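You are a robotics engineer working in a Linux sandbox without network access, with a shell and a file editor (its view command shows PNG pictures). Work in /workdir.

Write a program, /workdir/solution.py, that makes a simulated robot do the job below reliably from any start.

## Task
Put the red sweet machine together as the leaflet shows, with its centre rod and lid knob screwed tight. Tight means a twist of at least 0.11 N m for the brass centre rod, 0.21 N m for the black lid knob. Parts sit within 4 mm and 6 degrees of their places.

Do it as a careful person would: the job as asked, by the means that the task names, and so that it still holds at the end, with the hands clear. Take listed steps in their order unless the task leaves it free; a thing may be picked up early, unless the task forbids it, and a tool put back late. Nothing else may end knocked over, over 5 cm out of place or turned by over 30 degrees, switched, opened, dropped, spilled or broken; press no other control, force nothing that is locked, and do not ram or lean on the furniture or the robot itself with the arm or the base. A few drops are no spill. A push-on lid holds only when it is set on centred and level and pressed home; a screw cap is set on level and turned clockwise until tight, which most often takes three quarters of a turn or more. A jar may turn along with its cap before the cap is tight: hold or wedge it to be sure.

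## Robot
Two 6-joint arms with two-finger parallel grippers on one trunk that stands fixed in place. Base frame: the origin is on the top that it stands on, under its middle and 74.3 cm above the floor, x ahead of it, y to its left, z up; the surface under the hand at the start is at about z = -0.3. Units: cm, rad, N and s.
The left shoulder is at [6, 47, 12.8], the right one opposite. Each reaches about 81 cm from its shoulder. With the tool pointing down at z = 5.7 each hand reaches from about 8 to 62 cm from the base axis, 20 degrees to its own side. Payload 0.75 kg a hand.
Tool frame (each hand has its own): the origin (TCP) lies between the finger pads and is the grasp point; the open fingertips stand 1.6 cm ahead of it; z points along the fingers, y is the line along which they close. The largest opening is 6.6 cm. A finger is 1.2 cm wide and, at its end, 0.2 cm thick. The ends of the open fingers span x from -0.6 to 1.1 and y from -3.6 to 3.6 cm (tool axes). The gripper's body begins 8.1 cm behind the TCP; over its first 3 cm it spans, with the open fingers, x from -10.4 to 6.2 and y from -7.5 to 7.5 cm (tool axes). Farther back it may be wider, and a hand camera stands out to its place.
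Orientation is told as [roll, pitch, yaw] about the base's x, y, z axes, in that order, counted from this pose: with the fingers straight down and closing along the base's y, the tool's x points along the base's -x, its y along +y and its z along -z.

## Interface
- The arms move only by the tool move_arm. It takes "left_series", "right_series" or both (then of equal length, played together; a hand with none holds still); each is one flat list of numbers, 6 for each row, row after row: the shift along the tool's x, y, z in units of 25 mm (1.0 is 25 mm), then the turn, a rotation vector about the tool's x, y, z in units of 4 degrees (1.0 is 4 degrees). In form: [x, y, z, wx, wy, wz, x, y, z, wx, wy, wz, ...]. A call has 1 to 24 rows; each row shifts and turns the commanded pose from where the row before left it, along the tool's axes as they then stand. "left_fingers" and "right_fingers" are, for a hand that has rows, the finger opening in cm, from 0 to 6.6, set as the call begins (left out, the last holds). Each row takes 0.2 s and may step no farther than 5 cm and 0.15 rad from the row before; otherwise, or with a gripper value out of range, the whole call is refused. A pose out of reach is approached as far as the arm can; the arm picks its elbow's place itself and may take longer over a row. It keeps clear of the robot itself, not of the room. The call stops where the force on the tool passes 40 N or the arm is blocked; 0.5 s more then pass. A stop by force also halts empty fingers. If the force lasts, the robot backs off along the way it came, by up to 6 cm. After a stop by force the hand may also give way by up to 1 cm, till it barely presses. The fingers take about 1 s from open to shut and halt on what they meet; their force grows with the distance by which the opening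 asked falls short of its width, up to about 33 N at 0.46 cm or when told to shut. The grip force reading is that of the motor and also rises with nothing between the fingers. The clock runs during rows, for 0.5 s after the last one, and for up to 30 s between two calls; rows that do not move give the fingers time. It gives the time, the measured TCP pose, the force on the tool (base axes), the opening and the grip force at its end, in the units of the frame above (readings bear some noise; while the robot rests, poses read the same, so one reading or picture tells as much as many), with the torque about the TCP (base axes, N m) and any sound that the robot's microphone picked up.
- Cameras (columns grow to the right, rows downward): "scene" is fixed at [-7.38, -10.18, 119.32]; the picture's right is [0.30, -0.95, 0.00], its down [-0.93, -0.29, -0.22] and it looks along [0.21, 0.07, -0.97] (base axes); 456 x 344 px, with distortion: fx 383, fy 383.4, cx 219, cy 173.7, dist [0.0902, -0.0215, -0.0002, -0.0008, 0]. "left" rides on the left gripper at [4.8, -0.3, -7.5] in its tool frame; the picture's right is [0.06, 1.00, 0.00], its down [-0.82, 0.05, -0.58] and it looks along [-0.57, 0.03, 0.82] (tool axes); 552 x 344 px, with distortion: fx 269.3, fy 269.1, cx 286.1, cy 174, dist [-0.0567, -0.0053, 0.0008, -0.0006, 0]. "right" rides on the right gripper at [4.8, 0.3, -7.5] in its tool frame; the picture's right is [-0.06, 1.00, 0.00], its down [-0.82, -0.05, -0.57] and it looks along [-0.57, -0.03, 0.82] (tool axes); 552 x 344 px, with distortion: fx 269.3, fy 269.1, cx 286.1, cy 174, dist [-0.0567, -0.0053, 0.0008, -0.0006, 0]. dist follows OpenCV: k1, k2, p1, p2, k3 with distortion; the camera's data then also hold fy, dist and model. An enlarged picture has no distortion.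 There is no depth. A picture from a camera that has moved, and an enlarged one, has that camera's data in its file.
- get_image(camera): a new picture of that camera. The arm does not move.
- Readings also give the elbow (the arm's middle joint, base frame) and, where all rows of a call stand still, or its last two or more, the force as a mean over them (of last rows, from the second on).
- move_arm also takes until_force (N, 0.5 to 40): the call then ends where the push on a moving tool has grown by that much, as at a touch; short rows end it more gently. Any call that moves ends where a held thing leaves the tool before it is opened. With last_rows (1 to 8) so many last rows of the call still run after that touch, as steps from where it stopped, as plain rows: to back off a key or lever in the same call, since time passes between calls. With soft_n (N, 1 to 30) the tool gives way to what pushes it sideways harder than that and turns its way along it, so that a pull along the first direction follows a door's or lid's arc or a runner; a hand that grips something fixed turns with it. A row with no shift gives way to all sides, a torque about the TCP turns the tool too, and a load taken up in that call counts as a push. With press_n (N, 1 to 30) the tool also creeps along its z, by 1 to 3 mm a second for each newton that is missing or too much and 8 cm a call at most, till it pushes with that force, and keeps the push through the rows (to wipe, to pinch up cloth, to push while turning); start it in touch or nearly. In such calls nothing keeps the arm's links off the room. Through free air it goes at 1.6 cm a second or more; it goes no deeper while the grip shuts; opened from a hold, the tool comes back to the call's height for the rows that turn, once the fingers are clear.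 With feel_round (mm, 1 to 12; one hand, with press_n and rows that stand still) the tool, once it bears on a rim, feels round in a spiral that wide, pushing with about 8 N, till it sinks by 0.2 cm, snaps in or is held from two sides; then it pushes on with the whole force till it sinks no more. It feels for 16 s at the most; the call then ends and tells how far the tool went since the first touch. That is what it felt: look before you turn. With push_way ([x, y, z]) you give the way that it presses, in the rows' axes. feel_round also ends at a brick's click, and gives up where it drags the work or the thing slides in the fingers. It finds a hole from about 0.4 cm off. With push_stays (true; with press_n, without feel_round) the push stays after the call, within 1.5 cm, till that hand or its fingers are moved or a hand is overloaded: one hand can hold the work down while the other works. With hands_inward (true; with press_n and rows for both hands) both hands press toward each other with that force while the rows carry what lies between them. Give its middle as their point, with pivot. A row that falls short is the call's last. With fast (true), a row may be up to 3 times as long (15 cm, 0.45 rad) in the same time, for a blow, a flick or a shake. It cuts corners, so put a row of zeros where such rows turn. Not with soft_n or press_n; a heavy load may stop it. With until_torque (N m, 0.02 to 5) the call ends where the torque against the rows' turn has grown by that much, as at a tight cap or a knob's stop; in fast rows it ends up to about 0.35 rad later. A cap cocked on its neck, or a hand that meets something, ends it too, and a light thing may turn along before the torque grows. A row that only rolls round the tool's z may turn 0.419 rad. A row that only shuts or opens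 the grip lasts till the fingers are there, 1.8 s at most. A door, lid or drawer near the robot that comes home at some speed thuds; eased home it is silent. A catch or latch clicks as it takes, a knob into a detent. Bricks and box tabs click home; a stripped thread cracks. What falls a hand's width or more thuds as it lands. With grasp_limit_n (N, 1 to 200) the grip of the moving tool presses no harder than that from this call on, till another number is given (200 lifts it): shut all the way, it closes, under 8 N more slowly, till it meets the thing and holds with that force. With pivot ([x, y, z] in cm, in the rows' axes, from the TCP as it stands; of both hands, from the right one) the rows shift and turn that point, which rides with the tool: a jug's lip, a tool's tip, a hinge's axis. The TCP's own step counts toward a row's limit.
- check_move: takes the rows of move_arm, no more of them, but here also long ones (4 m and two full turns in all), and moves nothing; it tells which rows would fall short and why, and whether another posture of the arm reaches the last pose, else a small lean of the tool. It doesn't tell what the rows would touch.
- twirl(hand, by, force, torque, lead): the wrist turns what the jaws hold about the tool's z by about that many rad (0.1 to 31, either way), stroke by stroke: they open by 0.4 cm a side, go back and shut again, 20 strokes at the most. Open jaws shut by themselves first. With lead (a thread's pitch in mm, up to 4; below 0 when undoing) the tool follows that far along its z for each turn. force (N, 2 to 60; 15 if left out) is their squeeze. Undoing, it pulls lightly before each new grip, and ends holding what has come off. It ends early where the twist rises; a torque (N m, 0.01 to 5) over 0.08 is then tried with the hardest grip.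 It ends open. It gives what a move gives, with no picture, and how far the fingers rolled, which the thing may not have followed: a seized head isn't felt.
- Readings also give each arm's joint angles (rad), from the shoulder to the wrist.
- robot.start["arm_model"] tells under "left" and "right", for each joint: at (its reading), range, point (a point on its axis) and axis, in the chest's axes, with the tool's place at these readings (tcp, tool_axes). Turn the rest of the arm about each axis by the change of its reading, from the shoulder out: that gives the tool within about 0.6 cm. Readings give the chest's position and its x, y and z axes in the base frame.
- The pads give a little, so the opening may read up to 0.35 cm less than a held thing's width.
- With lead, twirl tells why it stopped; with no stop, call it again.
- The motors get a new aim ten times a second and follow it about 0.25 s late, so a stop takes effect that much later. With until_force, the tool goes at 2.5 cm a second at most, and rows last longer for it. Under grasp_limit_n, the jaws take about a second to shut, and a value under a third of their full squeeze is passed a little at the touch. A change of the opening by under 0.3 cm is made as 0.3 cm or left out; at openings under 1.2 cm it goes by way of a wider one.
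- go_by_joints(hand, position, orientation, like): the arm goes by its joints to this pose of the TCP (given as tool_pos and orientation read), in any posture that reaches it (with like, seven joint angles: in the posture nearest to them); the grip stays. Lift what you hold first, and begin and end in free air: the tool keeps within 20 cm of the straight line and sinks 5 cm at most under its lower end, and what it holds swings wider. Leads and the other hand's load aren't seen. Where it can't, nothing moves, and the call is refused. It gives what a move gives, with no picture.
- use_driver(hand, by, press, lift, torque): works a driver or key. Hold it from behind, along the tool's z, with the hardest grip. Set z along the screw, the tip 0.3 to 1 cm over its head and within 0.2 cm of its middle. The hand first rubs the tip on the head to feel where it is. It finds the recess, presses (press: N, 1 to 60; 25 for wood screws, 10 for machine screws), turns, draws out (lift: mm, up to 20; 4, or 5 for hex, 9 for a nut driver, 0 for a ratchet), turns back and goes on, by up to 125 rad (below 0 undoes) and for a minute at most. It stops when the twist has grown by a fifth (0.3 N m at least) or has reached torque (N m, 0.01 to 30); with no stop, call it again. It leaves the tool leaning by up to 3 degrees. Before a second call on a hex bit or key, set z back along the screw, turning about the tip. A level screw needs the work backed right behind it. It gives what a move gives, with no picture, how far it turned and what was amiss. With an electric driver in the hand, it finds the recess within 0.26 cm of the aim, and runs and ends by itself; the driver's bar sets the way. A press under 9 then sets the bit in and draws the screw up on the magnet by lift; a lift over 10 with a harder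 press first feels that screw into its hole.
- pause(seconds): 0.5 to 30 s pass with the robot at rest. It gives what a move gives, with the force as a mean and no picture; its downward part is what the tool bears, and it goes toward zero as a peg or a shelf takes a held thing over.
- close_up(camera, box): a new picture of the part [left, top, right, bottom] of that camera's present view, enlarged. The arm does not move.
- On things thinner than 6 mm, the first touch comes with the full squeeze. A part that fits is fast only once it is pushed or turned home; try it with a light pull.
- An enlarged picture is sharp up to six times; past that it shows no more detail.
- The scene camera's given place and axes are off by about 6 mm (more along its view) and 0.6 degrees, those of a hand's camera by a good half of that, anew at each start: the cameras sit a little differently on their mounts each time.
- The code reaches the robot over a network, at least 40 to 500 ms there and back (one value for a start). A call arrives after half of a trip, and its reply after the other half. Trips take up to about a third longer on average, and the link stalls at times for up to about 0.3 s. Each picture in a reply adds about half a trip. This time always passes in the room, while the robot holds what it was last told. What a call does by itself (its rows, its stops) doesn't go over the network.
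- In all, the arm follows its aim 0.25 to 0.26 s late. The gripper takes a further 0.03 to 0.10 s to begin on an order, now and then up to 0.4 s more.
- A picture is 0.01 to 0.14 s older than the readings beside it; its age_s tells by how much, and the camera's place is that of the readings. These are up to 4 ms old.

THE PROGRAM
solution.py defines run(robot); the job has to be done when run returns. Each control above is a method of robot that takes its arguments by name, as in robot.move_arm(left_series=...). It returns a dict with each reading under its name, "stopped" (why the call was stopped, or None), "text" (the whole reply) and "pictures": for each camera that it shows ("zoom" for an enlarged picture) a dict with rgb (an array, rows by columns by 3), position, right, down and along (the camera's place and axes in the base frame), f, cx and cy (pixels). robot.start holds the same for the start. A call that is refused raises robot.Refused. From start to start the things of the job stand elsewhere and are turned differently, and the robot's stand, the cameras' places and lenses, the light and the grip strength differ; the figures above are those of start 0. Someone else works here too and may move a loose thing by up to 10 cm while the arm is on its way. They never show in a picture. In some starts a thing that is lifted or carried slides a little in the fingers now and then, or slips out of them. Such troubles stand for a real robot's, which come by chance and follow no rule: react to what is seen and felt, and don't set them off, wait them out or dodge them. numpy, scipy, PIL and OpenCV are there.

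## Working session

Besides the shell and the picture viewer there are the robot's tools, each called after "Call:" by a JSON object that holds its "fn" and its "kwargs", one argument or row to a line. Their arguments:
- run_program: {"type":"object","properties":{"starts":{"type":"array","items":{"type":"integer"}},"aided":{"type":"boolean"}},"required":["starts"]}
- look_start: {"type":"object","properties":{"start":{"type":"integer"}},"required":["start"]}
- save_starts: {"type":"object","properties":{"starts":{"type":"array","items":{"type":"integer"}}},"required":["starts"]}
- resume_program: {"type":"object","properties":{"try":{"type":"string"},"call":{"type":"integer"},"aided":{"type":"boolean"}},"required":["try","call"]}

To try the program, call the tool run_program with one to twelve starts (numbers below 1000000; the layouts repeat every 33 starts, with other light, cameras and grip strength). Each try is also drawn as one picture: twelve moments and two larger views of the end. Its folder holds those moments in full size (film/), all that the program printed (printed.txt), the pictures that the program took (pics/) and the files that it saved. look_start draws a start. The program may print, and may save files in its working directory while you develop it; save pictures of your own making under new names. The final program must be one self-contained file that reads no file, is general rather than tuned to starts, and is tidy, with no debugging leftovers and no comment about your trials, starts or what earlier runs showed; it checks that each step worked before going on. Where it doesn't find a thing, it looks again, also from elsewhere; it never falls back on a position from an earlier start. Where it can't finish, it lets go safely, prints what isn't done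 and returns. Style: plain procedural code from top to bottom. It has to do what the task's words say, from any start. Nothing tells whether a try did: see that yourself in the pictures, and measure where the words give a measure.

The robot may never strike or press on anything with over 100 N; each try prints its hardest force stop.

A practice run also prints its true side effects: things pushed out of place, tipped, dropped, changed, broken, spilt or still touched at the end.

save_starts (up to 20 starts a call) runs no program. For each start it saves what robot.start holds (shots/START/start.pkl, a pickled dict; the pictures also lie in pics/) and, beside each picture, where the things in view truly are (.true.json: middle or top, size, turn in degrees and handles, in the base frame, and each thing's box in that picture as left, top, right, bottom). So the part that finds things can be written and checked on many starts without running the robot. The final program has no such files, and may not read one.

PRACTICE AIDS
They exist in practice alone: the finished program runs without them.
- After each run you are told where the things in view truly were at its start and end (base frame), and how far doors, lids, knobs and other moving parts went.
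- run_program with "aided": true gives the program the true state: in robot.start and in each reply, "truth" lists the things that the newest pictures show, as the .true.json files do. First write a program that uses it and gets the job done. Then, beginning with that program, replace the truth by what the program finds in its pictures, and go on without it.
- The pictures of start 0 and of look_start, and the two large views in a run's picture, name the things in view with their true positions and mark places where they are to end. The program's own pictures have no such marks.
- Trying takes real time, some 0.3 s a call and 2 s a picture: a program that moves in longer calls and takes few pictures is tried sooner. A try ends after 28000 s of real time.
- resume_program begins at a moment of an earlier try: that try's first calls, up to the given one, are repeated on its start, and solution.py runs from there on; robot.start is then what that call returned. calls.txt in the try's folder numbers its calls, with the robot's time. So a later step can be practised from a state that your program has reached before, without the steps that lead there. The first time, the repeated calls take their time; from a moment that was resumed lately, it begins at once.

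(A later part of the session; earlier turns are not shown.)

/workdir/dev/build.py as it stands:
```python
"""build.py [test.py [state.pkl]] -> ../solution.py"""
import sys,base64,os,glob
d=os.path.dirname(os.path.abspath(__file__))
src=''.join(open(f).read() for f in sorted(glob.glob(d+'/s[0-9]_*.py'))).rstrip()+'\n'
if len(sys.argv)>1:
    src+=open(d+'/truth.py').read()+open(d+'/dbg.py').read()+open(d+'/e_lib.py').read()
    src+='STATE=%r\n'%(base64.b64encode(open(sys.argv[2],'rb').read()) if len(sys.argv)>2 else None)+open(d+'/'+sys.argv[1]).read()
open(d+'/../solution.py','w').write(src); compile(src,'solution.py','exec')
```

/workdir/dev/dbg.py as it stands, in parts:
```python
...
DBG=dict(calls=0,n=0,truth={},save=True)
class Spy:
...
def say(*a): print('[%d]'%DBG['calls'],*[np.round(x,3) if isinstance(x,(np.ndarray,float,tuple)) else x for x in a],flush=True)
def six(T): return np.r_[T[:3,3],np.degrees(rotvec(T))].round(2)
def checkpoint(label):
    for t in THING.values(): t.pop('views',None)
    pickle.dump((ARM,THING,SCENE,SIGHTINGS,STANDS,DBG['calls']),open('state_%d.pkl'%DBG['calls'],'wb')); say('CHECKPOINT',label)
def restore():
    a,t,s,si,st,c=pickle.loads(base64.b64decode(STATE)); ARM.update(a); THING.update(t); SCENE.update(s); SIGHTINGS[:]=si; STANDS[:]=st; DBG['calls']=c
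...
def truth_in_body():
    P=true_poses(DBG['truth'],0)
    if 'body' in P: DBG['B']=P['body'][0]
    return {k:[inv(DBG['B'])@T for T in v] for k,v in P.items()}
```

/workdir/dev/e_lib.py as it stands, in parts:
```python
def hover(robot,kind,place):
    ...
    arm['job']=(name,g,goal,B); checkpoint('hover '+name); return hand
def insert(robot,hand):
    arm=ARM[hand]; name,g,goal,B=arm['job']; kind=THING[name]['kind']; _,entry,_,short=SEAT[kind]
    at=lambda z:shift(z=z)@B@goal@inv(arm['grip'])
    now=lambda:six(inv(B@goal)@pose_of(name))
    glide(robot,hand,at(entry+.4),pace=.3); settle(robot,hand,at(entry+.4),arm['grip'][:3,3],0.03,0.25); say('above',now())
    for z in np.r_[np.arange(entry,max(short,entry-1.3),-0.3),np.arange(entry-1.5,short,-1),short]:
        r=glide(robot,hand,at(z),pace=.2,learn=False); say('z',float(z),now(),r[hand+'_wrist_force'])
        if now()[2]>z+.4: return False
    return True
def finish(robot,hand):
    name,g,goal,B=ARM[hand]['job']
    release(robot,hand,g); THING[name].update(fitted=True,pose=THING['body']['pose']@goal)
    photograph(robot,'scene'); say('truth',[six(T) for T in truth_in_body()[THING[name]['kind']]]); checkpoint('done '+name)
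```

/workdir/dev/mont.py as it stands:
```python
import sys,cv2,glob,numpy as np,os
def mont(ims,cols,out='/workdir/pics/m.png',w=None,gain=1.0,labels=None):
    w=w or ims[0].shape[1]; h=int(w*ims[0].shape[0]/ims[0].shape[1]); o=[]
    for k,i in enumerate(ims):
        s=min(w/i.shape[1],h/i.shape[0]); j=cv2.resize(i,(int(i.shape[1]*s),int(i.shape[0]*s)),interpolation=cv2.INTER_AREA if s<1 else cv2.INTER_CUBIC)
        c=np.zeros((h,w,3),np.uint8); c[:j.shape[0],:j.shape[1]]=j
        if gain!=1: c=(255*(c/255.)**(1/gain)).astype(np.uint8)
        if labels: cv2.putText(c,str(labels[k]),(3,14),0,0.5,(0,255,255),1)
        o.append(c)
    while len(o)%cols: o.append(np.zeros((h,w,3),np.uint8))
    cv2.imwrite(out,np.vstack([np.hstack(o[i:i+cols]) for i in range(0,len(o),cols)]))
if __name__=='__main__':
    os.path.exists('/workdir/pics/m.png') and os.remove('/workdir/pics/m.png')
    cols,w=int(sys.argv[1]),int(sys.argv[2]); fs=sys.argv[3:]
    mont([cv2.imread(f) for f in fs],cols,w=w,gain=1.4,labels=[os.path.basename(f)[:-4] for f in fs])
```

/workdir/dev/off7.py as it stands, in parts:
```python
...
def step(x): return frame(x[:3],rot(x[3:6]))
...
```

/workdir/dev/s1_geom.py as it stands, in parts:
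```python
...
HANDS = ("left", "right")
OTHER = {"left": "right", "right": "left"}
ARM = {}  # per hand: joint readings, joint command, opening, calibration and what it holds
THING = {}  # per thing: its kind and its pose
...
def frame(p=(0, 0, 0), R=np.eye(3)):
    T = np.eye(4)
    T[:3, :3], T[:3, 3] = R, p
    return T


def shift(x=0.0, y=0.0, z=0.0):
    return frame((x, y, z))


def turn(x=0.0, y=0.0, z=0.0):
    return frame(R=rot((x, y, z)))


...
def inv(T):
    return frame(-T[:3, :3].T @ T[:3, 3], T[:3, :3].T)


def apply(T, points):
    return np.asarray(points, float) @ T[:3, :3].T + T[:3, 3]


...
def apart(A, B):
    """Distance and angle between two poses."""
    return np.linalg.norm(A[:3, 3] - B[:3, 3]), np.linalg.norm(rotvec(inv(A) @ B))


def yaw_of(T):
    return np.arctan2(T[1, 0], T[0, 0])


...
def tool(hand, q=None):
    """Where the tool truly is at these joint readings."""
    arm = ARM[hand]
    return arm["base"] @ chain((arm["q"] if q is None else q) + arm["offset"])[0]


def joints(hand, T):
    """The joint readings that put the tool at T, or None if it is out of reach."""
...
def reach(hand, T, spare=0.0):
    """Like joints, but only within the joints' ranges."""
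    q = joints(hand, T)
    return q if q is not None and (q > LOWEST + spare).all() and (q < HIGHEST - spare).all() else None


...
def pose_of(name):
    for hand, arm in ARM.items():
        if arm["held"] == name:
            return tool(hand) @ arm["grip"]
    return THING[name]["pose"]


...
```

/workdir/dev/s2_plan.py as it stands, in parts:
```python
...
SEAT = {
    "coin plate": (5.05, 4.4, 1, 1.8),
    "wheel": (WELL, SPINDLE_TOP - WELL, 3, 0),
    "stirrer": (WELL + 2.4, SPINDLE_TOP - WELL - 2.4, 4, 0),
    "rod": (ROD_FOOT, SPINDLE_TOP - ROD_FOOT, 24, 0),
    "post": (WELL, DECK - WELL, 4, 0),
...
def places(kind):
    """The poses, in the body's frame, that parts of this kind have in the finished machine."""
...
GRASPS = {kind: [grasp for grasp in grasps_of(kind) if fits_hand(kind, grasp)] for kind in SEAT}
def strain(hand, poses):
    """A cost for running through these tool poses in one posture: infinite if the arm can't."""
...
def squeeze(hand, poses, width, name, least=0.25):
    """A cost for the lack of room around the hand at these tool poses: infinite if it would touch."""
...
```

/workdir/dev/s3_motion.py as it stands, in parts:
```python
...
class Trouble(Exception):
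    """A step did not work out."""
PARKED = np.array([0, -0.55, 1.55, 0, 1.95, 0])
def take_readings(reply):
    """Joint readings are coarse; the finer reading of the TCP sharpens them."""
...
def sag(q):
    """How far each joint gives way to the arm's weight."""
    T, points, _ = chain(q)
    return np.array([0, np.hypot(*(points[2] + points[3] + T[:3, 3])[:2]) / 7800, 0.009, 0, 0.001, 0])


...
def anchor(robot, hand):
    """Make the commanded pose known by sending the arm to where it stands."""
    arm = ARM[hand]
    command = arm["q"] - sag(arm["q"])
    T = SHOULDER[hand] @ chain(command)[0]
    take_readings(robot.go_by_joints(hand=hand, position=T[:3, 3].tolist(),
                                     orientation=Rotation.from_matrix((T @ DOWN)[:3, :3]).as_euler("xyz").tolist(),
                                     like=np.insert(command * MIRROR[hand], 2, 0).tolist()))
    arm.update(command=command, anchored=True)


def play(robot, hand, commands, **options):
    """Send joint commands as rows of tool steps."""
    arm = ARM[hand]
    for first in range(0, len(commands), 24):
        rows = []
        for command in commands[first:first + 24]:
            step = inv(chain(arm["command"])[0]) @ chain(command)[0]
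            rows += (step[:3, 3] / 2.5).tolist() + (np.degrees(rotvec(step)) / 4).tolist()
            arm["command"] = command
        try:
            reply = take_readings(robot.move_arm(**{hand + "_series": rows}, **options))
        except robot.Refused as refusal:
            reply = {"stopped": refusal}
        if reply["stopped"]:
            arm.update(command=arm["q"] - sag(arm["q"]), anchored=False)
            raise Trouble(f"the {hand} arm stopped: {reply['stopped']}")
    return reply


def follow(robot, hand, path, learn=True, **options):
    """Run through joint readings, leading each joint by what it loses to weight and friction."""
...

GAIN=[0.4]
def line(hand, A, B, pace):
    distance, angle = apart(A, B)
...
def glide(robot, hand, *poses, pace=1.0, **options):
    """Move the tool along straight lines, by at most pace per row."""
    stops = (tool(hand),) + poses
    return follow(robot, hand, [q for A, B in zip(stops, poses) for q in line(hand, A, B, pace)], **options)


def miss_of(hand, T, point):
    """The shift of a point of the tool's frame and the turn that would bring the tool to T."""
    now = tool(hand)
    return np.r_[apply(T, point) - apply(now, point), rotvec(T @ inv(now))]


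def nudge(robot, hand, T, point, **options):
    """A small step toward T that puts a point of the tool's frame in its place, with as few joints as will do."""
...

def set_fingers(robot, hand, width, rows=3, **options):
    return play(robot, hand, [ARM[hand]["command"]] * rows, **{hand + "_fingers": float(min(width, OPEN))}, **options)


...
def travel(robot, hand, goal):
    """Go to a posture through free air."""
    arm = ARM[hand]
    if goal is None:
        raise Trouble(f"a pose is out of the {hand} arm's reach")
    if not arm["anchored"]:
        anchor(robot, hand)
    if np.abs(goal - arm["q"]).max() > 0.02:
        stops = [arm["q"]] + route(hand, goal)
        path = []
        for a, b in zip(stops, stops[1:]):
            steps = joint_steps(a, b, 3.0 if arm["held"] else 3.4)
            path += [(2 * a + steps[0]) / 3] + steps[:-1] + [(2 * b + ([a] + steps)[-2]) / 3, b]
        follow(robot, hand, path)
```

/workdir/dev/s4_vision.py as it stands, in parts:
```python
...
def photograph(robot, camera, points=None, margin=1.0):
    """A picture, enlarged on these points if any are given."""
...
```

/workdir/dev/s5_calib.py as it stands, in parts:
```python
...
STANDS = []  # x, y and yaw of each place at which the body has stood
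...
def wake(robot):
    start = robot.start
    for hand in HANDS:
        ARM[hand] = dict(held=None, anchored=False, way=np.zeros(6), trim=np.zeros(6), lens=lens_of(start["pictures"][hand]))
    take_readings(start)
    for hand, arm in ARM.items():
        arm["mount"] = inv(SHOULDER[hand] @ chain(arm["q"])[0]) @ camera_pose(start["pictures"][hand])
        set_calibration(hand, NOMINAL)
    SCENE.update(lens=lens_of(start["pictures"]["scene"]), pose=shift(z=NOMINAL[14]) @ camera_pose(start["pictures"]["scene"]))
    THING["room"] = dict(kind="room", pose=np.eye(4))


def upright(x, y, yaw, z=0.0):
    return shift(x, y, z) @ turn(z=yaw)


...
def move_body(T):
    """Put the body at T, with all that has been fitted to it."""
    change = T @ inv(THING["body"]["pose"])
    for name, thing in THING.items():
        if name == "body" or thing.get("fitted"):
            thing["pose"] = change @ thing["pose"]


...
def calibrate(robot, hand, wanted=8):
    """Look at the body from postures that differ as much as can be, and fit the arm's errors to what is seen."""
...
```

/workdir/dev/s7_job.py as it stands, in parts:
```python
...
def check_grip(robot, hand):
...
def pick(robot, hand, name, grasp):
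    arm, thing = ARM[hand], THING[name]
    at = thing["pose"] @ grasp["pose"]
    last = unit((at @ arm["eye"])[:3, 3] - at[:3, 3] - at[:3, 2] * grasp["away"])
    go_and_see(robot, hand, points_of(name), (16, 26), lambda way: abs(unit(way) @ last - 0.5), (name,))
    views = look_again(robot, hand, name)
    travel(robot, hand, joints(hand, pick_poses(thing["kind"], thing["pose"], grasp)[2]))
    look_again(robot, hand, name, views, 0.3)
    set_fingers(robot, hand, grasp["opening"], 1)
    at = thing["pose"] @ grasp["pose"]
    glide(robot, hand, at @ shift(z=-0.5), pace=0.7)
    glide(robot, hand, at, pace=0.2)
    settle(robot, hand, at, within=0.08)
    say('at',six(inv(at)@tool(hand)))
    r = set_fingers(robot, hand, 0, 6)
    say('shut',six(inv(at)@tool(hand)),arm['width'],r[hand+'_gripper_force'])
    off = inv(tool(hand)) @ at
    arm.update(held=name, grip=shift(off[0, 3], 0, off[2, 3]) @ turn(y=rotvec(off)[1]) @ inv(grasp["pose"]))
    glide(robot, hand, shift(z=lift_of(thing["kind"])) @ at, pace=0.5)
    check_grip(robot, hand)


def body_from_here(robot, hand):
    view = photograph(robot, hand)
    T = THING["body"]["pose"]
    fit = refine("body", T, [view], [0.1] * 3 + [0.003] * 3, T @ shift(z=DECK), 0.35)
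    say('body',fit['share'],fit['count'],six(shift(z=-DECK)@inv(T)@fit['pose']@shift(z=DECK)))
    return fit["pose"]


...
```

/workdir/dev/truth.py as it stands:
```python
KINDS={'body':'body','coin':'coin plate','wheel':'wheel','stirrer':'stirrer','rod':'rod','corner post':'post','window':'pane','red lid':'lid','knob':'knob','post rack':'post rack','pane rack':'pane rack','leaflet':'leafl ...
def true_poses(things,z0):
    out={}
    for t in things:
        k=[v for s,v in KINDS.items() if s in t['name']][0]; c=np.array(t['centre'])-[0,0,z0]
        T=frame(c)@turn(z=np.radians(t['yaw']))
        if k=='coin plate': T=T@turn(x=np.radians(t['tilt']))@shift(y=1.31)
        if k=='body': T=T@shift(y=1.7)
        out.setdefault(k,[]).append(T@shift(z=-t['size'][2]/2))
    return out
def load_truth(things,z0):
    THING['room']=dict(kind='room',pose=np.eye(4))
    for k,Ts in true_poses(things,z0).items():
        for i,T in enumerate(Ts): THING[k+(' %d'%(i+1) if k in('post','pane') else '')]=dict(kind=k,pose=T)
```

```bash
cd /workdir/dev
python3 - <<'EOF'
s=open('s3_motion.py').read()
s=s.replace("GAIN=[0.4]\n","").replace("GAIN[0]","0.4")
a=s.index("def miss_of"); b=s.index("def set_fingers")
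s=s[:a]+'''def nudge(robot, hand, step):
    """Shift the command without turning it. A tiny roll to and fro makes the arm take up even the smallest step."""
    now = tool(hand, ARM[hand]["command"])
    commands = line(hand, now, frame(step) @ now, 0.3)
    return play(robot, hand, commands + [commands[-1] + (0, 0, 0, 0, 0, 0.0014), commands[-1]])


def settle(robot, hand, T, within=0.1):
    """Bring the fingertips closely to their place."""
    for _ in range(5):
        miss = apply(T, (0, 0, 1)) - apply(tool(hand), (0, 0, 1))
        if np.abs(miss).max() < within:
            return
        nudge(robot, hand, miss * (0.6, 0.6, 0.9))


'''+s[b:]
open('s3_motion.py','w').write(s)
s=open('s7_job.py').read()
s=s.replace("settle(robot, hand, at, within=0.08)","settle(robot, hand, at)")
s+='''def lower(robot, hand, goal, steer_above, floor, step=0.2):
    """Lower the held part till its foot is floor above the goal, or till it stalls. Returns where its foot then is.

    While its foot is higher than steer_above, it is kept over the goal.
    """
    def foot():
        return pose_of(ARM[hand]["held"])[:3, 3] - goal[:3, 3]

    stall = 0
    while foot()[2] > floor and stall < 0.65:
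        before = foot()
        steer = -0.6 * before[:2] * (before[2] > steer_above)
        drop = min(step, before[2] - floor + 0.15)
        r=nudge(robot, hand, np.r_[steer, -drop])
        stall = max(0, stall + drop - 2 * (before - foot())[2])
        DBG.setdefault('low',[]).append('(%d %d %.2f|%.0f)'%(*(foot()[:2]@goal[:2,:2]*100),foot()[2],r[hand+'_wrist_force'][2]))
    say(' '.join(DBG.pop('low',[])))
    return foot()


'''
open('s7_job.py','w').write(s)
s=open('e_lib.py').read()
a=s.index("def insert"); b=s.index("def finish")
s=s[:a]+'''def insert(robot,hand):
    arm=ARM[hand]; name,g,goal,B=arm['job']; kind=THING[name]['kind']; _,entry,_,short=SEAT[kind]
    for dx,dy in [(0,0),(0,0),(0,.12),(0,-.12),(.12,0),(-.12,0)]:
        G=B@goal@shift(dx,dy); glide(robot,hand,shift(z=entry+1.2)@G@inv(arm['grip']),pace=.4); glide(robot,hand,shift(z=entry+.8)@G@inv(arm['grip']),pace=.2)
        if lower(robot,hand,G,entry,max(entry-.8,0))[2]<entry-.45:
            z=lower(robot,hand,G,99,short+.8,.6)[2]
            if z<short+1: z=lower(robot,hand,G,99,short-.5*(short==0),.3)[2]
            return z<short+.8
def screw(robot,hand,limit):
    arm=ARM[hand]; name,g,goal,B=arm['job']; z0=z=(inv(B@goal)@pose_of(name))[2,3]; total=0
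    def at(q6):
        T=shift(z=z)@B@goal; q=joints(hand,T@inv(arm['grip'])); return joints(hand,T@turn(z=q[5]-q6)@inv(arm['grip']))
    while total<40:
        q6=arm['q'][5]; o=[]
        while q6<2.5:
            d=min(.6,2.6-q6); path=[]
            for i in range(int(d/.12)+1): q6+=d/(int(d/.12)+1); path.append(at(q6))
            total+=d; z=z0-total/6.28*.125
            r=follow(robot,hand,path,learn=False); o.append('%.2f/%d'%(r[hand+'_wrist_torque'][2],1000*(arm['q'][5]-arm['command'][5])))
            if r[hand+'_wrist_torque'][2]>limit: total+=10
        photograph(robot,hand); say(total,' '.join(o),[(t['foot_top_z'],t['yaw']) for t in DBG['truth'] if name in t['name'] or 'body' in t['name']])
        if total<40: set_fingers(robot,hand,g['width']+1.2,3); follow(robot,hand,[at(a) for a in np.linspace(q6,-2.6,40)[1:]],learn=False); set_fingers(robot,hand,0,4)
'''+s[b:]
s=s.replace("say('truth',[six(T) for T in truth_in_body()[THING[name]['kind']]])","say('truth',*[six(T) for T in truth_in_body().get(THING[name]['kind'],[]) if T[2,3]>3])")
open('e_lib.py','w').write(s)
EOF
python3 p1.py 2>&1 | grep -v XX | cut -c1-260 | head -14
```

```text
{'coin plate': 24, 'wheel': 288, 'stirrer': 64, 'rod': 456, 'post': 228, 'pane': 334, 'lid': 288, 'knob': 288}
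2 |co r-16(1.3) |wh l0(0.0) |st l0(0.5) |ro r-16(0.2) |po r-8(0.0) r35(1.2) r16(0.2) r0(0.0) |pa l16(0.2) l8(0.0) l8(0.0) l-55(3.8) |li r16(0.2) |kn r-16(0.9) 5s
3 |co r8(1.1) |wh r0(0.0) |st l-35(1.3) |ro |po r0(0.0) r0(0.0) r0(0.0) r0(0.0) |pa r25(0.5) r-35(0.8) r-35(0.8) r-45(1.5) |li r0(0.0) |kn r0(0.8) 12s
4 |co l0(0.9) |wh l0(0.0) |st l0(0.5) |ro r-25(0.4) |po r-16(0.2) r-45(2.3) r35(1.2) r-8(0.0) |pa l25(0.4) l8(0.0) l-8(0.0) l-35(0.8) |li r-35(0.8) |kn l8(0.8) 8s
6 |co l45(3.2) |wh l0(0.0) |st l8(0.8) |ro r-25(0.4) |po l16(0.2) l16(0.3) l25(0.6) r-8(0.0) |pa l16(0.2) l8(0.0) l-8(0.0) l-35(0.9) |li r-35(0.8) |kn l0(0.8) 7s
11 |co r-8(0.9) |wh l8(0.0) |st l0(0.5) |ro r16(0.2) |po r-8(0.1) r35(1.2) r-25(0.8) r0(0.0) |pa l25(0.7) l16(0.2) l-16(0.2) l-45(2.3) |li r-25(0.4) |kn l8(0.8) 6s
12 |co l8(0.8) |wh l0(0.0) |st l0(0.5) |ro l8(0.0) |po r-25(0.4) l55(1.9) r45(2.4) r16(0.2) |pa l8(0.0) l0(0.0) l0(0.0) l-8(0.0) |li r45(1.3) |kn r45(2.2) 4s
13 |co l-45(2.9) |wh l0(0.0) |st l16(0.7) |ro l16(0.2) |po l8(0.0) l8(0.0) l25(0.4) r0(0.0) |pa l8(0.0) l0(0.0) l0(0.0) l16(0.3) |li r-25(0.4) |kn l0(0.8) 11s
15 |co l-35(2.0) |wh l0(0.0) |st l0(0.5) |ro l0(0.0) |po l16(0.4) l35(0.8) l25(1.3) r-16(0.2) |pa l16(0.2) l0(0.0) l-8(0.0) l-25(0.4) |li r35(1.0) |kn l-35(1.5) 3s
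20 |co r-25(1.6) |wh l0(0.0) |st l0(0.5) |ro r16(0.2) |po r-8(0.0) r35(1.2) r16(0.2) r0(0.0) |pa l25(0.4) l8(0.1) l-16(0.2) l55(3.1) |li r16(0.2) |kn l16(0.9) 4s
21 |co r-8(1.7) |wh l0(0.0) |st l0(0.5) |ro r16(0.2) |po r0(0.0) r25(0.8) r25(0.8) r0(0.0) |pa l25(0.4) l8(0.0) |li r25(0.4) |kn r-25(1.2) 4s
22 |co l0(0.9) |wh l0(0.0) |st l0(0.5) |ro r8(0.0) |po r16(0.7) r0(0.0) r0(0.0) r8(0.0) |pa l-8(0.0) l-16(0.2) l35(1.6) l8(0.0) |li r8(0.0) |kn r8(0.8) 7s
23 |co r25(1.6) |wh l0(0.0) |st l0(0.5) |ro r-16(0.2) |po r-8(0.0) r-25(1.1) r16(0.2) r0(0.0) |pa l25(0.4) l8(0.0) l-8(0.0) l-45(1.6) |li r16(0.2) |kn r-16(0.9) 4s
25 |co r-8(0.8) |wh l0(0.0) |st l0(0.5) |ro l8(0.0) |po l35(0.8) r16(0.2) r0(0.0) r8(0.0) |pa l8(0.0) l8(0.0) l-45(2.8) l16(0.2) |li r16(0.2) |kn l-8(0.8) 9s
```

```bash
cd /workdir/dev && cat > e7.py <<'EOF'
def run(robot):
    robot=Spy(robot); wake(robot)
    th=robot.start['truth']; load_truth(th,th[0]['foot_top_z'][0]); say(list(THING))
    THING.setdefault('leaflet',dict(kind='leaflet',pose=upright(60,0,-np.pi/2)))
    B=THING['body']['pose']; STANDS.append(np.array([B[0,3],B[1,3],yaw_of(B)]))
    for h in HANDS: travel(robot,h,PARKED)
    for h in HANDS: calibrate(robot,h); travel(robot,h,PARKED)
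    checkpoint('calibrated')
    for kind in SEAT:
        for pl in places(kind):
            hand=hover(robot,kind,pl)
            if not insert(robot,hand): return
            if kind in('rod','knob'): screw(robot,hand,.18 if kind=='rod' else .3)
            finish(robot,hand)
EOF
python3 build.py e7.py
```

```text
(no output)
```

Call:
{"fn": "run_program", "kwargs": {
  "starts": [22],
  "aided": true
}}

```text
start 22: the program crashed; ended at 138 s after 55 calls; force stops 0; side effects: none; picture: runs/023_start22/film.png
truly, at the start (base frame, cm): red sweet machine body middle [18.3, 0.1, 6.5], turned 37.0 degrees; grooved corner post middle [27.8, -18.5, 6.6], turned -88.0 degrees; grooved corner post middle [34.4, -18.2, 6.6], turned -88.0 degrees; grooved corner post middle [28.0, -25.5, 6.6], turned -88.0 degrees; grooved corner post middle [34.7, -25.2, 6.6], turned -88.0 degrees; yellow-edged window pane middle [27.9, 33.4, 5.7], turned -103.0 degrees; yellow-edged window pane middle [32.8, 32.3, 5.7], turned -103.0 degrees; yellow-edged window pane middle [38.0, 31.1, 5.7], turned -103.0 degrees; yellow-edged window pane middle [42.9, 30.0, 5.7], turned -103.0 degrees; coin plate middle [39.0, 7.4, 1.1], turned 172.0 degrees; white dispensing wheel middle [37.0, 13.4, 0.8], turned -96.0 degrees; blue stirrer middle [14.7, 25.0, 0.3], turned -91.0 degrees; square red lid middle [31.6, -39.2, 1.0], turned 85.0 degrees; brass centre rod middle [35.4, -12.1, 5.6], turned -104.0 degrees; black lid knob middle [41.1, -5.8, 0.5], turned 64.0 degrees; holed post rack middle [27.4, -22.0, 0.6], turned -88.0 degrees
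truly, at the end (base frame, cm): red sweet machine body middle [18.3, 0.1, 6.5], turned 37.0 degrees; grooved corner post middle [27.8, -18.5, 6.6], turned -88.0 degrees; grooved corner post middle [34.4, -18.2, 6.6], turned -88.0 degrees; grooved corner post middle [28.0, -25.5, 6.6], turned -88.0 degrees; grooved corner post middle [34.7, -25.2, 6.6], turned -88.0 degrees; yellow-edged window pane middle [27.9, 33.4, 5.7], turned -103.0 degrees; yellow-edged window pane middle [32.8, 32.3, 5.7], turned -103.0 degrees; yellow-edged window pane middle [38.0, 31.1, 5.7], turned -103.0 degrees; yellow-edged window pane middle [42.9, 30.0, 5.7], turned -103.0 degrees; coin plate middle [41.9, 9.1, 1.3], turned -168.0 degrees; white dispensing wheel middle [37.0, 13.4, 0.8], turned -96.0 degrees; square red lid middle [31.6, -39.2, 1.0], turned 85.0 degrees; brass centre rod middle [35.4, -12.1, 5.6], turned -104.0 degrees; black lid knob middle [41.1, -5.8, 0.5], turned 64.0 degrees; sweet machine leaflet middle [61.9, -2.6, 12.9], turned -95.0 degrees; slotted pane rack middle [35.4, 31.7, 0.9], turned -103.0 degrees
[0] ['room', 'body', 'post 1', 'post 2', 'post 3', 'post 4', 'pane 1', 'pane 2', 'pane 3', 'pane 4', 'coin plate', 'wheel', 'stirrer', 'lid', 'rod', 'knob', 'post rack']
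[43] CHECKPOINT calibrated
[43] PLAN coin plate left 0 0.903
[46] look coin plate 0.882 90 [ 0.39 -0.12  0.07  0.12  0.32  0.2 ]
[48] look coin plate 0.685 122 [ 0.05  0.08  0.12 -0.11 -0.    0.34]
[51] at [ 0.04  0.09  0.04  0.02 -0.16  0.13]
[52] shut [-0.01  0.11  0.09  0.05 -0.26  0.21] 5.89 33.0
[54] grip coin plate 1.0 63 [-0.06  0.    0.15 -0.14 -0.52 -0.02] 5.89
Traceback (most recent call last):
  File "solution.py", line 1198, in run
    hand=hover(robot,kind,pl)
  File "solution.py", line 1158, in hover
    travel(robot,hand,joints(hand,shift(z=top)@B@goal@inv(arm['grip'])))
    ~~~~~~^^^^^^^^^^^^^^^^^^^^^^^^^^^^^^^^^^^^^^^^^^^^^^^^^^^^^^^^^^^^^^
  File "solution.py", line 626, in travel
    follow(robot, hand, path)
    ~~~~~~^^^^^^^^^^^^^^^^^^^
  File "solution.py", line 524, in follow
    reply = play(robot, hand, commands, **options)
  File "solution.py", line 511, in play
    raise Trouble(f"the {hand} arm stopped: {reply['stopped']}")
<run_path>.Trouble: the left arm stopped: stopped in row 6 (left hand): the held thing left the tool; the commanded pose is now the measured one
```

```bash
cd /workdir && python3 dev/mont.py 3 460 runs/023_start22/o004[68]*.jpg runs/023_start22/o005*.jpg $(ls runs/023_start22/film/* | tail -2); ls runs/023_start22/film | tail -4
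```

```text
08_108s.png
09_116s.png
10_129s.png
11_138s.png
```

View /workdir/pics/m.png

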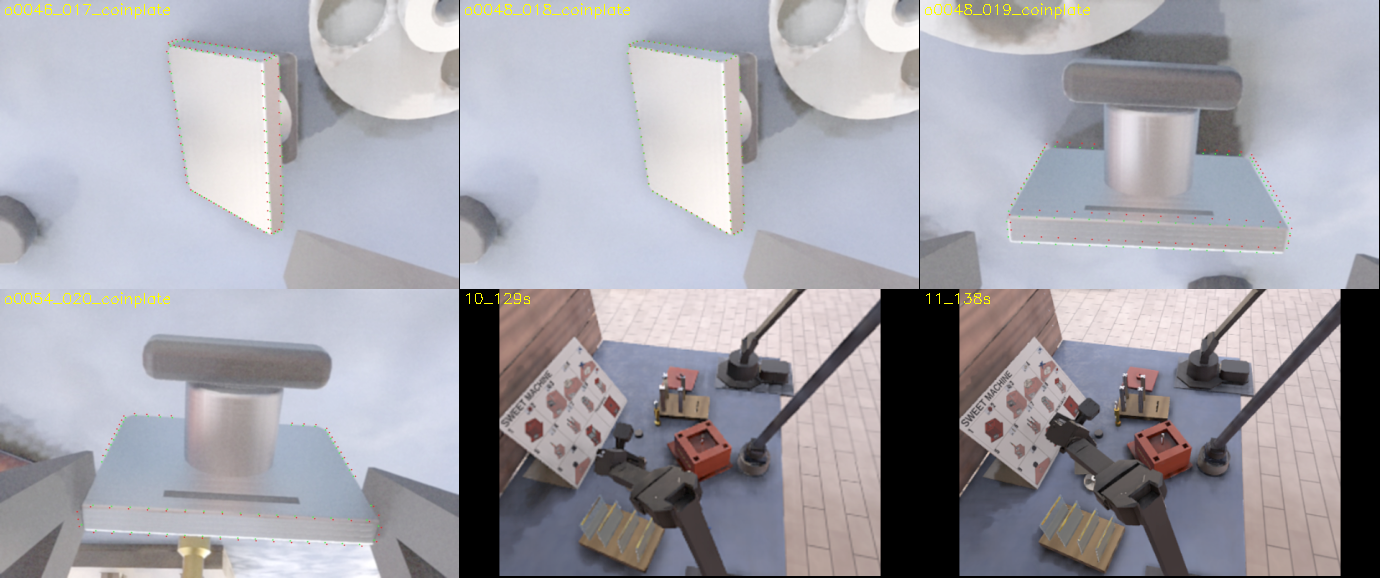

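```bash
cd /workdir/dev && cat > e8.py <<'EOF'
_pick=pick
def pick(robot,hand,name,g):
    _pick(robot,hand,name,g)
    if name=='coin plate':
        for i in range(2): robot.pause(seconds=5); check_grip(robot,hand)
def run(robot):
    robot=Spy(robot); restore(); take_readings(robot.start)
    THING['pane rack']=dict(kind='pane rack',pose=upright(35.4,31.7,np.radians(-103)))
    for kind in SEAT:
        for pl in places(kind):
            if any(t.get('fitted') and apart(t['pose'],THING['body']['pose']@pl)[0]<.3 for t in THING.values()): continue
            hand=hover(robot,kind,pl)
            if not insert(robot,hand): return
            if kind in('rod','knob'): screw(robot,hand,.18 if kind=='rod' else .3)
            finish(robot,hand)
EOF
python3 build.py e8.py ../runs/023_start22/state_43.pkl
```

```text
(no output)
```

Call:
{"fn": "resume_program", "kwargs": {
  "try": "023_start22",
  "call": 43,
  "aided": true
}}

```text
start 22: the program crashed; ended at 151 s after 17 calls; force stops 0; side effects: none; picture: runs/024_start22/film.png
truly, at the start (base frame, cm): red sweet machine body middle [18.3, 0.1, 6.5], turned 37.0 degrees; grooved corner post middle [27.8, -18.5, 6.6], turned -88.0 degrees; grooved corner post middle [34.4, -18.2, 6.6], turned -88.0 degrees; grooved corner post middle [28.0, -25.5, 6.6], turned -88.0 degrees; grooved corner post middle [34.7, -25.2, 6.6], turned -88.0 degrees; yellow-edged window pane middle [27.9, 33.4, 5.7], turned -103.0 degrees; yellow-edged window pane middle [32.8, 32.3, 5.7], turned -103.0 degrees; yellow-edged window pane middle [38.0, 31.1, 5.7], turned -103.0 degrees; yellow-edged window pane middle [42.9, 30.0, 5.7], turned -103.0 degrees; coin plate middle [39.0, 7.4, 1.1], turned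 172.0 degrees; white dispensing wheel middle [37.0, 13.4, 0.8], turned -96.0 degrees; blue stirrer middle [14.7, 25.0, 0.3], turned -91.0 degrees; square red lid middle [31.6, -39.2, 1.0], turned 85.0 degrees; brass centre rod middle [35.4, -12.1, 5.6], turned -104.0 degrees; black lid knob middle [41.1, -5.8, 0.5], turned 64.0 degrees; holed post rack middle [27.4, -22.0, 0.6], turned -88.0 degrees
truly, at the end (base frame, cm): red sweet machine body middle [18.3, 0.1, 6.5], turned 37.0 degrees; grooved corner post middle [27.8, -18.5, 6.6], turned -88.0 degrees; grooved corner post middle [34.4, -18.2, 6.6], turned -88.0 degrees; grooved corner post middle [28.0, -25.5, 6.6], turned -88.0 degrees; grooved corner post middle [34.7, -25.2, 6.6], turned -88.0 degrees; yellow-edged window pane middle [27.9, 33.4, 5.7], turned -103.0 degrees; yellow-edged window pane middle [32.8, 32.3, 5.7], turned -103.0 degrees; yellow-edged window pane middle [38.0, 31.1, 5.7], turned -103.0 degrees; yellow-edged window pane middle [42.9, 30.0, 5.7], turned -103.0 degrees; coin plate middle [41.0, 9.1, 1.3], turned -174.0 degrees; white dispensing wheel middle [37.0, 13.4, 0.8], turned -96.0 degrees; square red lid middle [31.6, -39.2, 1.0], turned 85.0 degrees; brass centre rod middle [35.4, -12.1, 5.6], turned -104.0 degrees; black lid knob middle [41.1, -5.8, 0.5], turned 64.0 degrees; sweet machine leaflet middle [61.9, -2.6, 12.9], turned -95.0 degrees; slotted pane rack middle [35.4, 31.7, 0.9], turned -103.0 degrees
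[43] PLAN coin plate left 0 0.903
[46] look coin plate 0.843 86 [ 0.36 -0.09  0.03  0.24  0.37  0.25]
[48] look coin plate 0.77 137 [ 0.04  0.04  0.06  0.   -0.06 -0.01]
[52] at [-0.03  0.08  0.03  0.1   0.08  0.14]
[53] shut [-0.1   0.14  0.07 -0.1  -0.02  0.18] 5.89 32.6
[55] grip coin plate 0.984 63 [-0.11  0.01  0.08 -0.11 -0.46 -0.08] 5.89
[57] grip coin plate 0.985 65 [-0.02  0.02  0.04  0.28  0.17  0.11] 5.89
[59] grip coin plate 0.984 63 [-0.    0.    0.    0.05  0.01 -0.05] 5.89
Traceback (most recent call last):
  File "solution.py", line 1199, in run
    hand=hover(robot,kind,pl)
  File "solution.py", line 1158, in hover
    travel(robot,hand,joints(hand,shift(z=top)@B@goal@inv(arm['grip'])))
    ~~~~~~^^^^^^^^^^^^^^^^^^^^^^^^^^^^^^^^^^^^^^^^^^^^^^^^^^^^^^^^^^^^^^
  File "solution.py", line 626, in travel
    follow(robot, hand, path)
    ~~~~~~^^^^^^^^^^^^^^^^^^^
  File "solution.py", line 524, in follow
    reply = play(robot, hand, commands, **options)
  File "solution.py", line 511, in play
    raise Trouble(f"the {hand} arm stopped: {reply['stopped']}")
<run_path>.Trouble: the left arm stopped: stopped in row 6 (left hand): the held thing left the tool; the commanded pose is now the measured one
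```

```bash
cd /workdir/dev; cat > e8.py <<'EOF'
def run(robot):
    robot=Spy(robot); restore(); take_readings(robot.start)
    THING['pane rack']=dict(kind='pane rack',pose=upright(35.4,31.7,np.radians(-103)))
    for kind in SEAT:
        for pl in places(kind):
            if any(t.get('fitted') and apart(t['pose'],THING['body']['pose']@pl)[0]<.3 for t in THING.values()): continue
            for k in range(3):
                try: hand=hover(robot,kind,pl); break
                except Trouble as e:
                    say(e); h=[h for h in HANDS if ARM[h]['held']][0]; n=ARM[h]['held']; say(six(pose_of(n))); ARM[h]['held']=None; robot.pause(seconds=1); photograph(robot,'scene')
                    THING[n]['pose']=min((THING['body']['pose']@T for T in truth_in_body()[kind]),key=lambda T:apart(T,THING[n]['pose'])[0])
            if not insert(robot,hand): return
            if kind in('rod','knob'): screw(robot,hand,.18 if kind=='rod' else .3)
            finish(robot,hand)
EOF
python3 build.py e8.py ../runs/023_start22/state_43.pkl
```

```text
(no output)
```

Call:
{"fn": "resume_program", "kwargs": {
  "try": "023_start22",
  "call": 43,
  "aided": true
}}

```text
start 22: the program crashed; ended at 518 s after 218 calls; force stops 0; side effects: vendor rod is still touched; picture: runs/025_start22/film.png
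truly, at the start (base frame, cm): red sweet machine body middle [18.3, 0.1, 6.5], turned 37.0 degrees; grooved corner post middle [27.8, -18.5, 6.6], turned -88.0 degrees; grooved corner post middle [34.4, -18.2, 6.6], turned -88.0 degrees; grooved corner post middle [28.0, -25.5, 6.6], turned -88.0 degrees; grooved corner post middle [34.7, -25.2, 6.6], turned -88.0 degrees; yellow-edged window pane middle [27.9, 33.4, 5.7], turned -103.0 degrees; yellow-edged window pane middle [32.8, 32.3, 5.7], turned -103.0 degrees; yellow-edged window pane middle [38.0, 31.1, 5.7], turned -103.0 degrees; yellow-edged window pane middle [42.9, 30.0, 5.7], turned -103.0 degrees; coin plate middle [39.0, 7.4, 1.1], turned 172.0 degrees; white dispensing wheel middle [37.0, 13.4, 0.8], turned -96.0 degrees; blue stirrer middle [14.7, 25.0, 0.3], turned -91.0 degrees; square red lid middle [31.6, -39.2, 1.0], turned 85.0 degrees; brass centre rod middle [35.4, -12.1, 5.6], turned -104.0 degrees; black lid knob middle [41.1, -5.8, 0.5], turned 64.0 degrees; holed post rack middle [27.4, -22.0, 0.6], turned -88.0 degrees
truly, at the end (base frame, cm): red sweet machine body middle [14.7, 1.3, 6.5], turned 18.0 degrees; grooved corner post middle [27.8, -18.5, 6.6], turned -88.0 degrees; grooved corner post middle [34.4, -18.2, 6.6], turned -88.0 degrees; grooved corner post middle [28.0, -25.5, 6.6], turned -88.0 degrees; grooved corner post middle [34.7, -25.2, 6.6], turned -88.0 degrees; yellow-edged window pane middle [27.9, 33.4, 5.7], turned -103.0 degrees; yellow-edged window pane middle [32.8, 32.3, 5.7], turned -103.0 degrees; yellow-edged window pane middle [42.9, 30.0, 5.7], turned -103.0 degrees; coin plate middle [16.8, -5.1, 7.4], turned 18.0 degrees; white dispensing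 wheel middle [14.2, 2.9, 9.5], turned 13.0 degrees; blue stirrer middle [14.2, 2.8, 11.4], turned 17.0 degrees; square red lid middle [31.6, -39.2, 1.0], turned 85.0 degrees; brass centre rod middle [14.2, 2.9, 18.1], turned 22.0 degrees; black lid knob middle [41.1, -5.8, 0.5], turned 64.0 degrees; holed post rack middle [27.4, -22.0, 0.6], turned -88.0 degrees; slotted pane rack middle [35.4, 31.7, 0.9], turned -103.0 degrees
08 -0.3   0.06 -0.07 -0.05 -0.  ]
[161] look rod 0.692 211 [ 0.1  -0.09  0.13  0.1   0.02  0.05]
[164] at [-0.01  0.05 -0.03 -0.01  0.09  0.17]
[165] shut [ 0.    0.01  0.06 -0.08 -0.06  0.32] 1.91 32.8
[167] grip rod 0.615 83 [-0.04 -0.05  0.14  0.33  0.83 -0.05] 1.91
[170] grip rod 0.676 92 [ 0.02 -0.01  0.   -0.21 -0.38  0.04] 1.91
[171] body 1.0 80 [ 0.01 -0.08 -0.01 -0.02  0.    0.01]
[171] CHECKPOINT hover rod
[183] (-2 3 1.82|3) (-2 2 1.58|3) (-2 0 1.33|3) (-1 1 1.08|2) (-2 2 0.78|3) (2 -1 0.62|6) (3 0 0.62|11) (6 1 0.62|10) (6 2 0.62|15) (10 5 0.61|15)
[183] 
[186] (13 8 0.61|16) (16 9 0.60|14) (17 10 0.60|20)
[190] 1.8 0.08/-10 0.07/-8 0.00/-10 [([-0.4, 13.3], 38.0), ([12.6, 24.6], -59.0)]
[204] 7.048 0.08/-10 0.08/-8 0.10/-6 0.07/-9 0.04/-14 0.03/-10 0.11/-13 0.05/-10 0.00/-10 [([-0.4, 13.3], 38.0), ([12.5, 24.5], 4.0)]
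[218] 12.294 0.05/-6 0.08/-11 0.08/-5 0.09/-2 0.07/-14 0.05/-7 0.04/-10 0.03/-11 0.03/-5 [([-0.4, 13.3], 38.0), ([12.4, 24.4], 67.0)]
[232] 17.543 0.06/-5 0.10/-3 0.10/-10 0.10/-5 0.04/-8 0.03/-2 0.04/-5 -0.01/-8 0.00/-12 [([-0.4, 13.3], 38.0), ([12.3, 24.3], 132.0)]
[246] 22.787 0.08/-9 0.12/-7 0.13/-9 0.06/-5 0.03/-1 0.03/-4 0.04/-7 0.01/-4 0.01/-8 [([-0.4, 13.3], 37.0), ([12.2, 24.2], -165.0)]
[260] 68.033 0.09/1 0.16/-4 0.15/-8 0.18/-16 0.14/-17 0.34/-38 0.42/-41 0.34/-45 0.26/-43 [([-0.4, 13.5], 18.0), ([12.2, 24.2], 22.0)]
Traceback (most recent call last):
  File "solution.py", line 1201, in run
    finish(robot,hand)
    ~~~~~~^^^^^^^^^^^^
  File "solution.py", line 1185, in finish
    release(robot,hand,g); THING[name].update(fitted=True,pose=THING['body']['pose']@goal)
    ~~~~~~~^^^^^^^^^^^^^^
  File "solution.py", line 1080, in release
    glide(robot, hand, tool(hand) @ shift(z=1.2 - grasp["away"]), pace=0.7)
    ~~~~~^^^^^^^^^^^^^^^^^^^^^^^^^^^^^^^^^^^^^^^^^^^^^^^^^^^^^^^^^^^^^^^^^^
  File "solution.py", line 542, in glide
    return follow(robot, hand, [q for A, B in zip(stops, poses) for q in line(hand, A, B, pace)], **options)
                                                                         ~~~~^^^^^^^^^^^^^^^^^^
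  File "solution.py", line 535, in line
    raise Trouble(f"a straight move of the {hand} hand is out of reach")
<run_path>.Trouble: a straight move of the right hand is out of reach
```

```bash
cd /workdir; grep '^\[' runs/025_start22/printed.txt | grep -v ' at \[\|CHECK\|look\|shut\|grip\|body' | cut -c1-330 | head -70
```

```text
[43] PLAN coin plate left 0 0.903
[66] (1 7 4.92|1) (-2 -4 4.81|3) (-3 -2 4.57|3) (-4 3 4.20|2) (0 5 3.87|2) (0 6 3.57|2)
[68] (1 4 3.08|2) (4 15 2.27|-1)
[70] (2 10 2.00|-0) (2 11 1.72|1)
[73] truth [-0.03 -7.04  5.02  1.    0.   -0.  ]
[73] PLAN wheel left 0 0.0
[100] (0 2 5.83|3) (-6 -3 5.68|3) (-3 4 5.41|3) (-6 0 5.25|4) (-1 4 5.04|11) (0 6 5.02|13) (1 8 4.62|5) (0 6 4.46|4) (0 6 4.19|6)
[106] (0 8 3.65|5) (0 8 3.00|5) (0 6 2.29|5) (0 7 1.81|4) (0 7 1.17|4) (1 8 0.70|4)
[111] (1 10 0.43|5) (0 6 0.17|7) (-1 6 0.13|14) (-1 6 0.14|17) (-3 5 0.12|19)
[114] truth [-0.    0.08  8.65  0.    0.   -5.  ]
[114] PLAN stirrer left 0 0.55
[143] (9 1 3.24|3) (9 -2 3.06|4) (8 -2 2.90|2) (5 -5 2.80|3) (9 0 2.57|3) (5 -1 2.46|3) (6 3 2.15|3) (3 0 2.09|3) (4 5 1.85|1) (3 4 1.74|3)
[145] (3 4 1.33|3) (5 6 0.75|2)
[150] (2 5 0.62|4) (2 5 0.38|4) (0 1 0.31|7) (-3 -2 0.28|13) (-5 -4 0.27|16)
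[153] truth [-0.07  0.   11.05  0.    0.   -1.  ]
[153] PLAN rod right 8 0.04
[183] (-2 3 1.82|3) (-2 2 1.58|3) (-2 0 1.33|3) (-1 1 1.08|2) (-2 2 0.78|3) (2 -1 0.62|6) (3 0 0.62|11) (6 1 0.62|10) (6 2 0.62|15) (10 5 0.61|15)
[183] 
[186] (13 8 0.61|16) (16 9 0.60|14) (17 10 0.60|20)
[190] 1.8 0.08/-10 0.07/-8 0.00/-10 [([-0.4, 13.3], 38.0), ([12.6, 24.6], -59.0)]
[204] 7.048 0.08/-10 0.08/-8 0.10/-6 0.07/-9 0.04/-14 0.03/-10 0.11/-13 0.05/-10 0.00/-10 [([-0.4, 13.3], 38.0), ([12.5, 24.5], 4.0)]
[218] 12.294 0.05/-6 0.08/-11 0.08/-5 0.09/-2 0.07/-14 0.05/-7 0.04/-10 0.03/-11 0.03/-5 [([-0.4, 13.3], 38.0), ([12.4, 24.4], 67.0)]
[232] 17.543 0.06/-5 0.10/-3 0.10/-10 0.10/-5 0.04/-8 0.03/-2 0.04/-5 -0.01/-8 0.00/-12 [([-0.4, 13.3], 38.0), ([12.3, 24.3], 132.0)]
[246] 22.787 0.08/-9 0.12/-7 0.13/-9 0.06/-5 0.03/-1 0.03/-4 0.04/-7 0.01/-4 0.01/-8 [([-0.4, 13.3], 37.0), ([12.2, 24.2], -165.0)]
[260] 68.033 0.09/1 0.16/-4 0.15/-8 0.18/-16 0.14/-17 0.34/-38 0.42/-41 0.34/-45 0.26/-43 [([-0.4, 13.5], 18.0), ([12.2, 24.2], 22.0)]
```

```bash
cd /workdir/dev
python3 - <<'EOF'
s=open('s3_motion.py').read()
s=s.replace('''        if reply["stopped"]:
            arm.update(command=arm["q"] - sag(arm["q"]), anchored=False)
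            raise Trouble(f"the {hand} arm stopped: {reply['stopped']}")
''','''        if reply["stopped"]:
            arm.update(command=arm["q"], anchored=False)
            if "until_torque" in options:
                break
            raise Trouble(f"the {hand} arm stopped: {reply['stopped']}")
''')
s=s.replace('''    arm = ARM[hand]
    turning_point, used''','''    arm = ARM[hand]
    if not arm["anchored"]:
        anchor(robot, hand)
    turning_point, used''').replace('''    if not arm["anchored"]:
        anchor(robot, hand)
    if np.abs(goal''','''    if np.abs(goal''')
open('s3_motion.py','w').write(s)
s=open('s5_calib.py').read()
s=s.replace('''        arm["mount"] =''','''        arm["command"] = arm["q"]
        arm["mount"] =''')
open('s5_calib.py','w').write(s)
EOF
cat > s8_screw.py <<'EOF'
# ---------------------------------------------------------------- screwing

PITCH, THREAD_TURN = 0.125, 24.5
TWIST = {"rod": 0.16, "knob": 0.28}


def stroke_angles(hand, name, grasp):
    """The widest clockwise sweep about the part's axis that the hand can make with this grasp."""
    sweeps, before = [[]], None
    for angle in np.arange(0, -4 * np.pi, -0.1):
        T = THING[name]["pose"] @ turn(z=angle) @ grasp["pose"]
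        q = joints(hand, T)
        fine = strain(hand, [T, shift(z=0.5) @ T]) < 0.8 and squeeze(hand, [shift(z=-0.2) @ T], grasp["opening"], name, 0) < np.inf
        if not fine or before is None or np.abs(q - before).max() > 0.5:
            sweeps.append([])
        if fine:
            sweeps[-1].append(angle)
        before = q
    return np.array(max(sweeps, key=len))


def plan_strokes(name):
    """The hand, the grasp, the sweep and the angle at which to come in and go out."""
    best, least = None, np.inf
    for grasp in sorted({g["tilt"]: g for g in GRASPS[THING[name]["kind"]]}.values(), key=lambda g: abs(g["tilt"])):
        for hand in HANDS if abs(grasp["tilt"]) / 20 < least - 0.5 else ():
            angles = stroke_angles(hand, name, grasp)
            doors = [(abs(angle - angles.mean()), angle) for angle in angles
                     if reach(hand, THING[name]["pose"] @ turn(z=angle) @ grasp["pose"] @ shift(z=-grasp["away"])) is not None]
            cost = abs(grasp["tilt"]) / 20 + 30 / max(len(angles), 1)
            if doors and len(angles) > 6 and cost < least:
                best, least = (hand, grasp, angles, min(doors)[1]), cost
    if best is None:
        raise Trouble(f"no hand can turn the {name}")
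    return best


def screw_tight(robot, name):
    hand, grasp, angles, door = plan_strokes(name)
    thing = THING[name]
    say('SCREW',hand,grasp['tilt'],len(angles))

    def at(angle, press=0.0):
        return thing["pose"] @ shift(z=-press) @ turn(z=angle) @ grasp["pose"]

    def sweep(start, end, pace, press=0.0):
        return [joints(hand, at(angle, press)) for angle in np.linspace(start, end, int(abs(end - start) / pace) + 2)]

    travel(robot, OTHER[hand], PARKED)
    set_fingers(robot, hand, grasp["opening"], 1)
    travel(robot, hand, joints(hand, at(door) @ shift(z=-grasp["away"])))
    glide(robot, hand, at(door), pace=0.7)
    angle, turned, stops = door, 0, 0
    while stops < 2 and turned < 2 * THREAD_TURN:
        follow(robot, hand, sweep(angle, angles[0], 0.12))
        move_body(body_from_here(robot, hand))
        settle(robot, hand, at(angles[0]))
        set_fingers(robot, hand, 0, 4)
        reply = follow(robot, hand, sweep(angles[0], angles[-1], 0.1, 0.25), learn=False, until_torque=TWIST[thing["kind"]])
        angle = min(angles, key=lambda a: apart(at(a), tool(hand))[1])
        stroke = angles[0] - angle
        stops = 0 if not reply["stopped"] else 1 if stroke > 0.8 else stops + 1
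        say(turned+stroke,stroke,reply['stopped'],reply[hand+'_wrist_torque'],reply[hand+'_wrist_force'],ARM[hand]['width'],six(inv(at(angle))@tool(hand)),[(t['centre'],t['yaw']) for t in DBG['truth'] if name in t['name'] or 'body' in t['name']])
        set_fingers(robot, hand, grasp["opening"], 3)
        thing["pose"] = thing["pose"] @ shift(z=-PITCH * np.clip(THREAD_TURN - turned, 0, stroke) / (2 * np.pi))
        turned += stroke
    follow(robot, hand, sweep(angle, door, 0.12))
    glide(robot, hand, at(door) @ shift(z=-grasp["away"]), pace=0.7)
    if stops < 2:
        raise Trouble(f"the {name} doesn't get tight")


EOF
cat > e8.py <<'EOF'
def run(robot):
    robot=Spy(robot); restore(); take_readings(robot.start)
    for kind in SEAT:
        for pl in places(kind):
            if any(t.get('fitted') and apart(t['pose'],THING['body']['pose']@pl)[0]<.3 for t in THING.values()): continue
            hand=hover(robot,kind,pl); name=ARM[hand]['held']
            if not insert(robot,hand) and kind not in('lid','knob'): return
            z=pose_of(name)[2,3]; finish(robot,hand)
            if kind in('rod','knob'): THING[name]['pose'][2,3]=z-.1; checkpoint('set'); screw_tight(robot,name); checkpoint('tight')
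EOF
python3 build.py e8.py ../runs/025_start22/state_153.pkl
```

```text
(no output)
```

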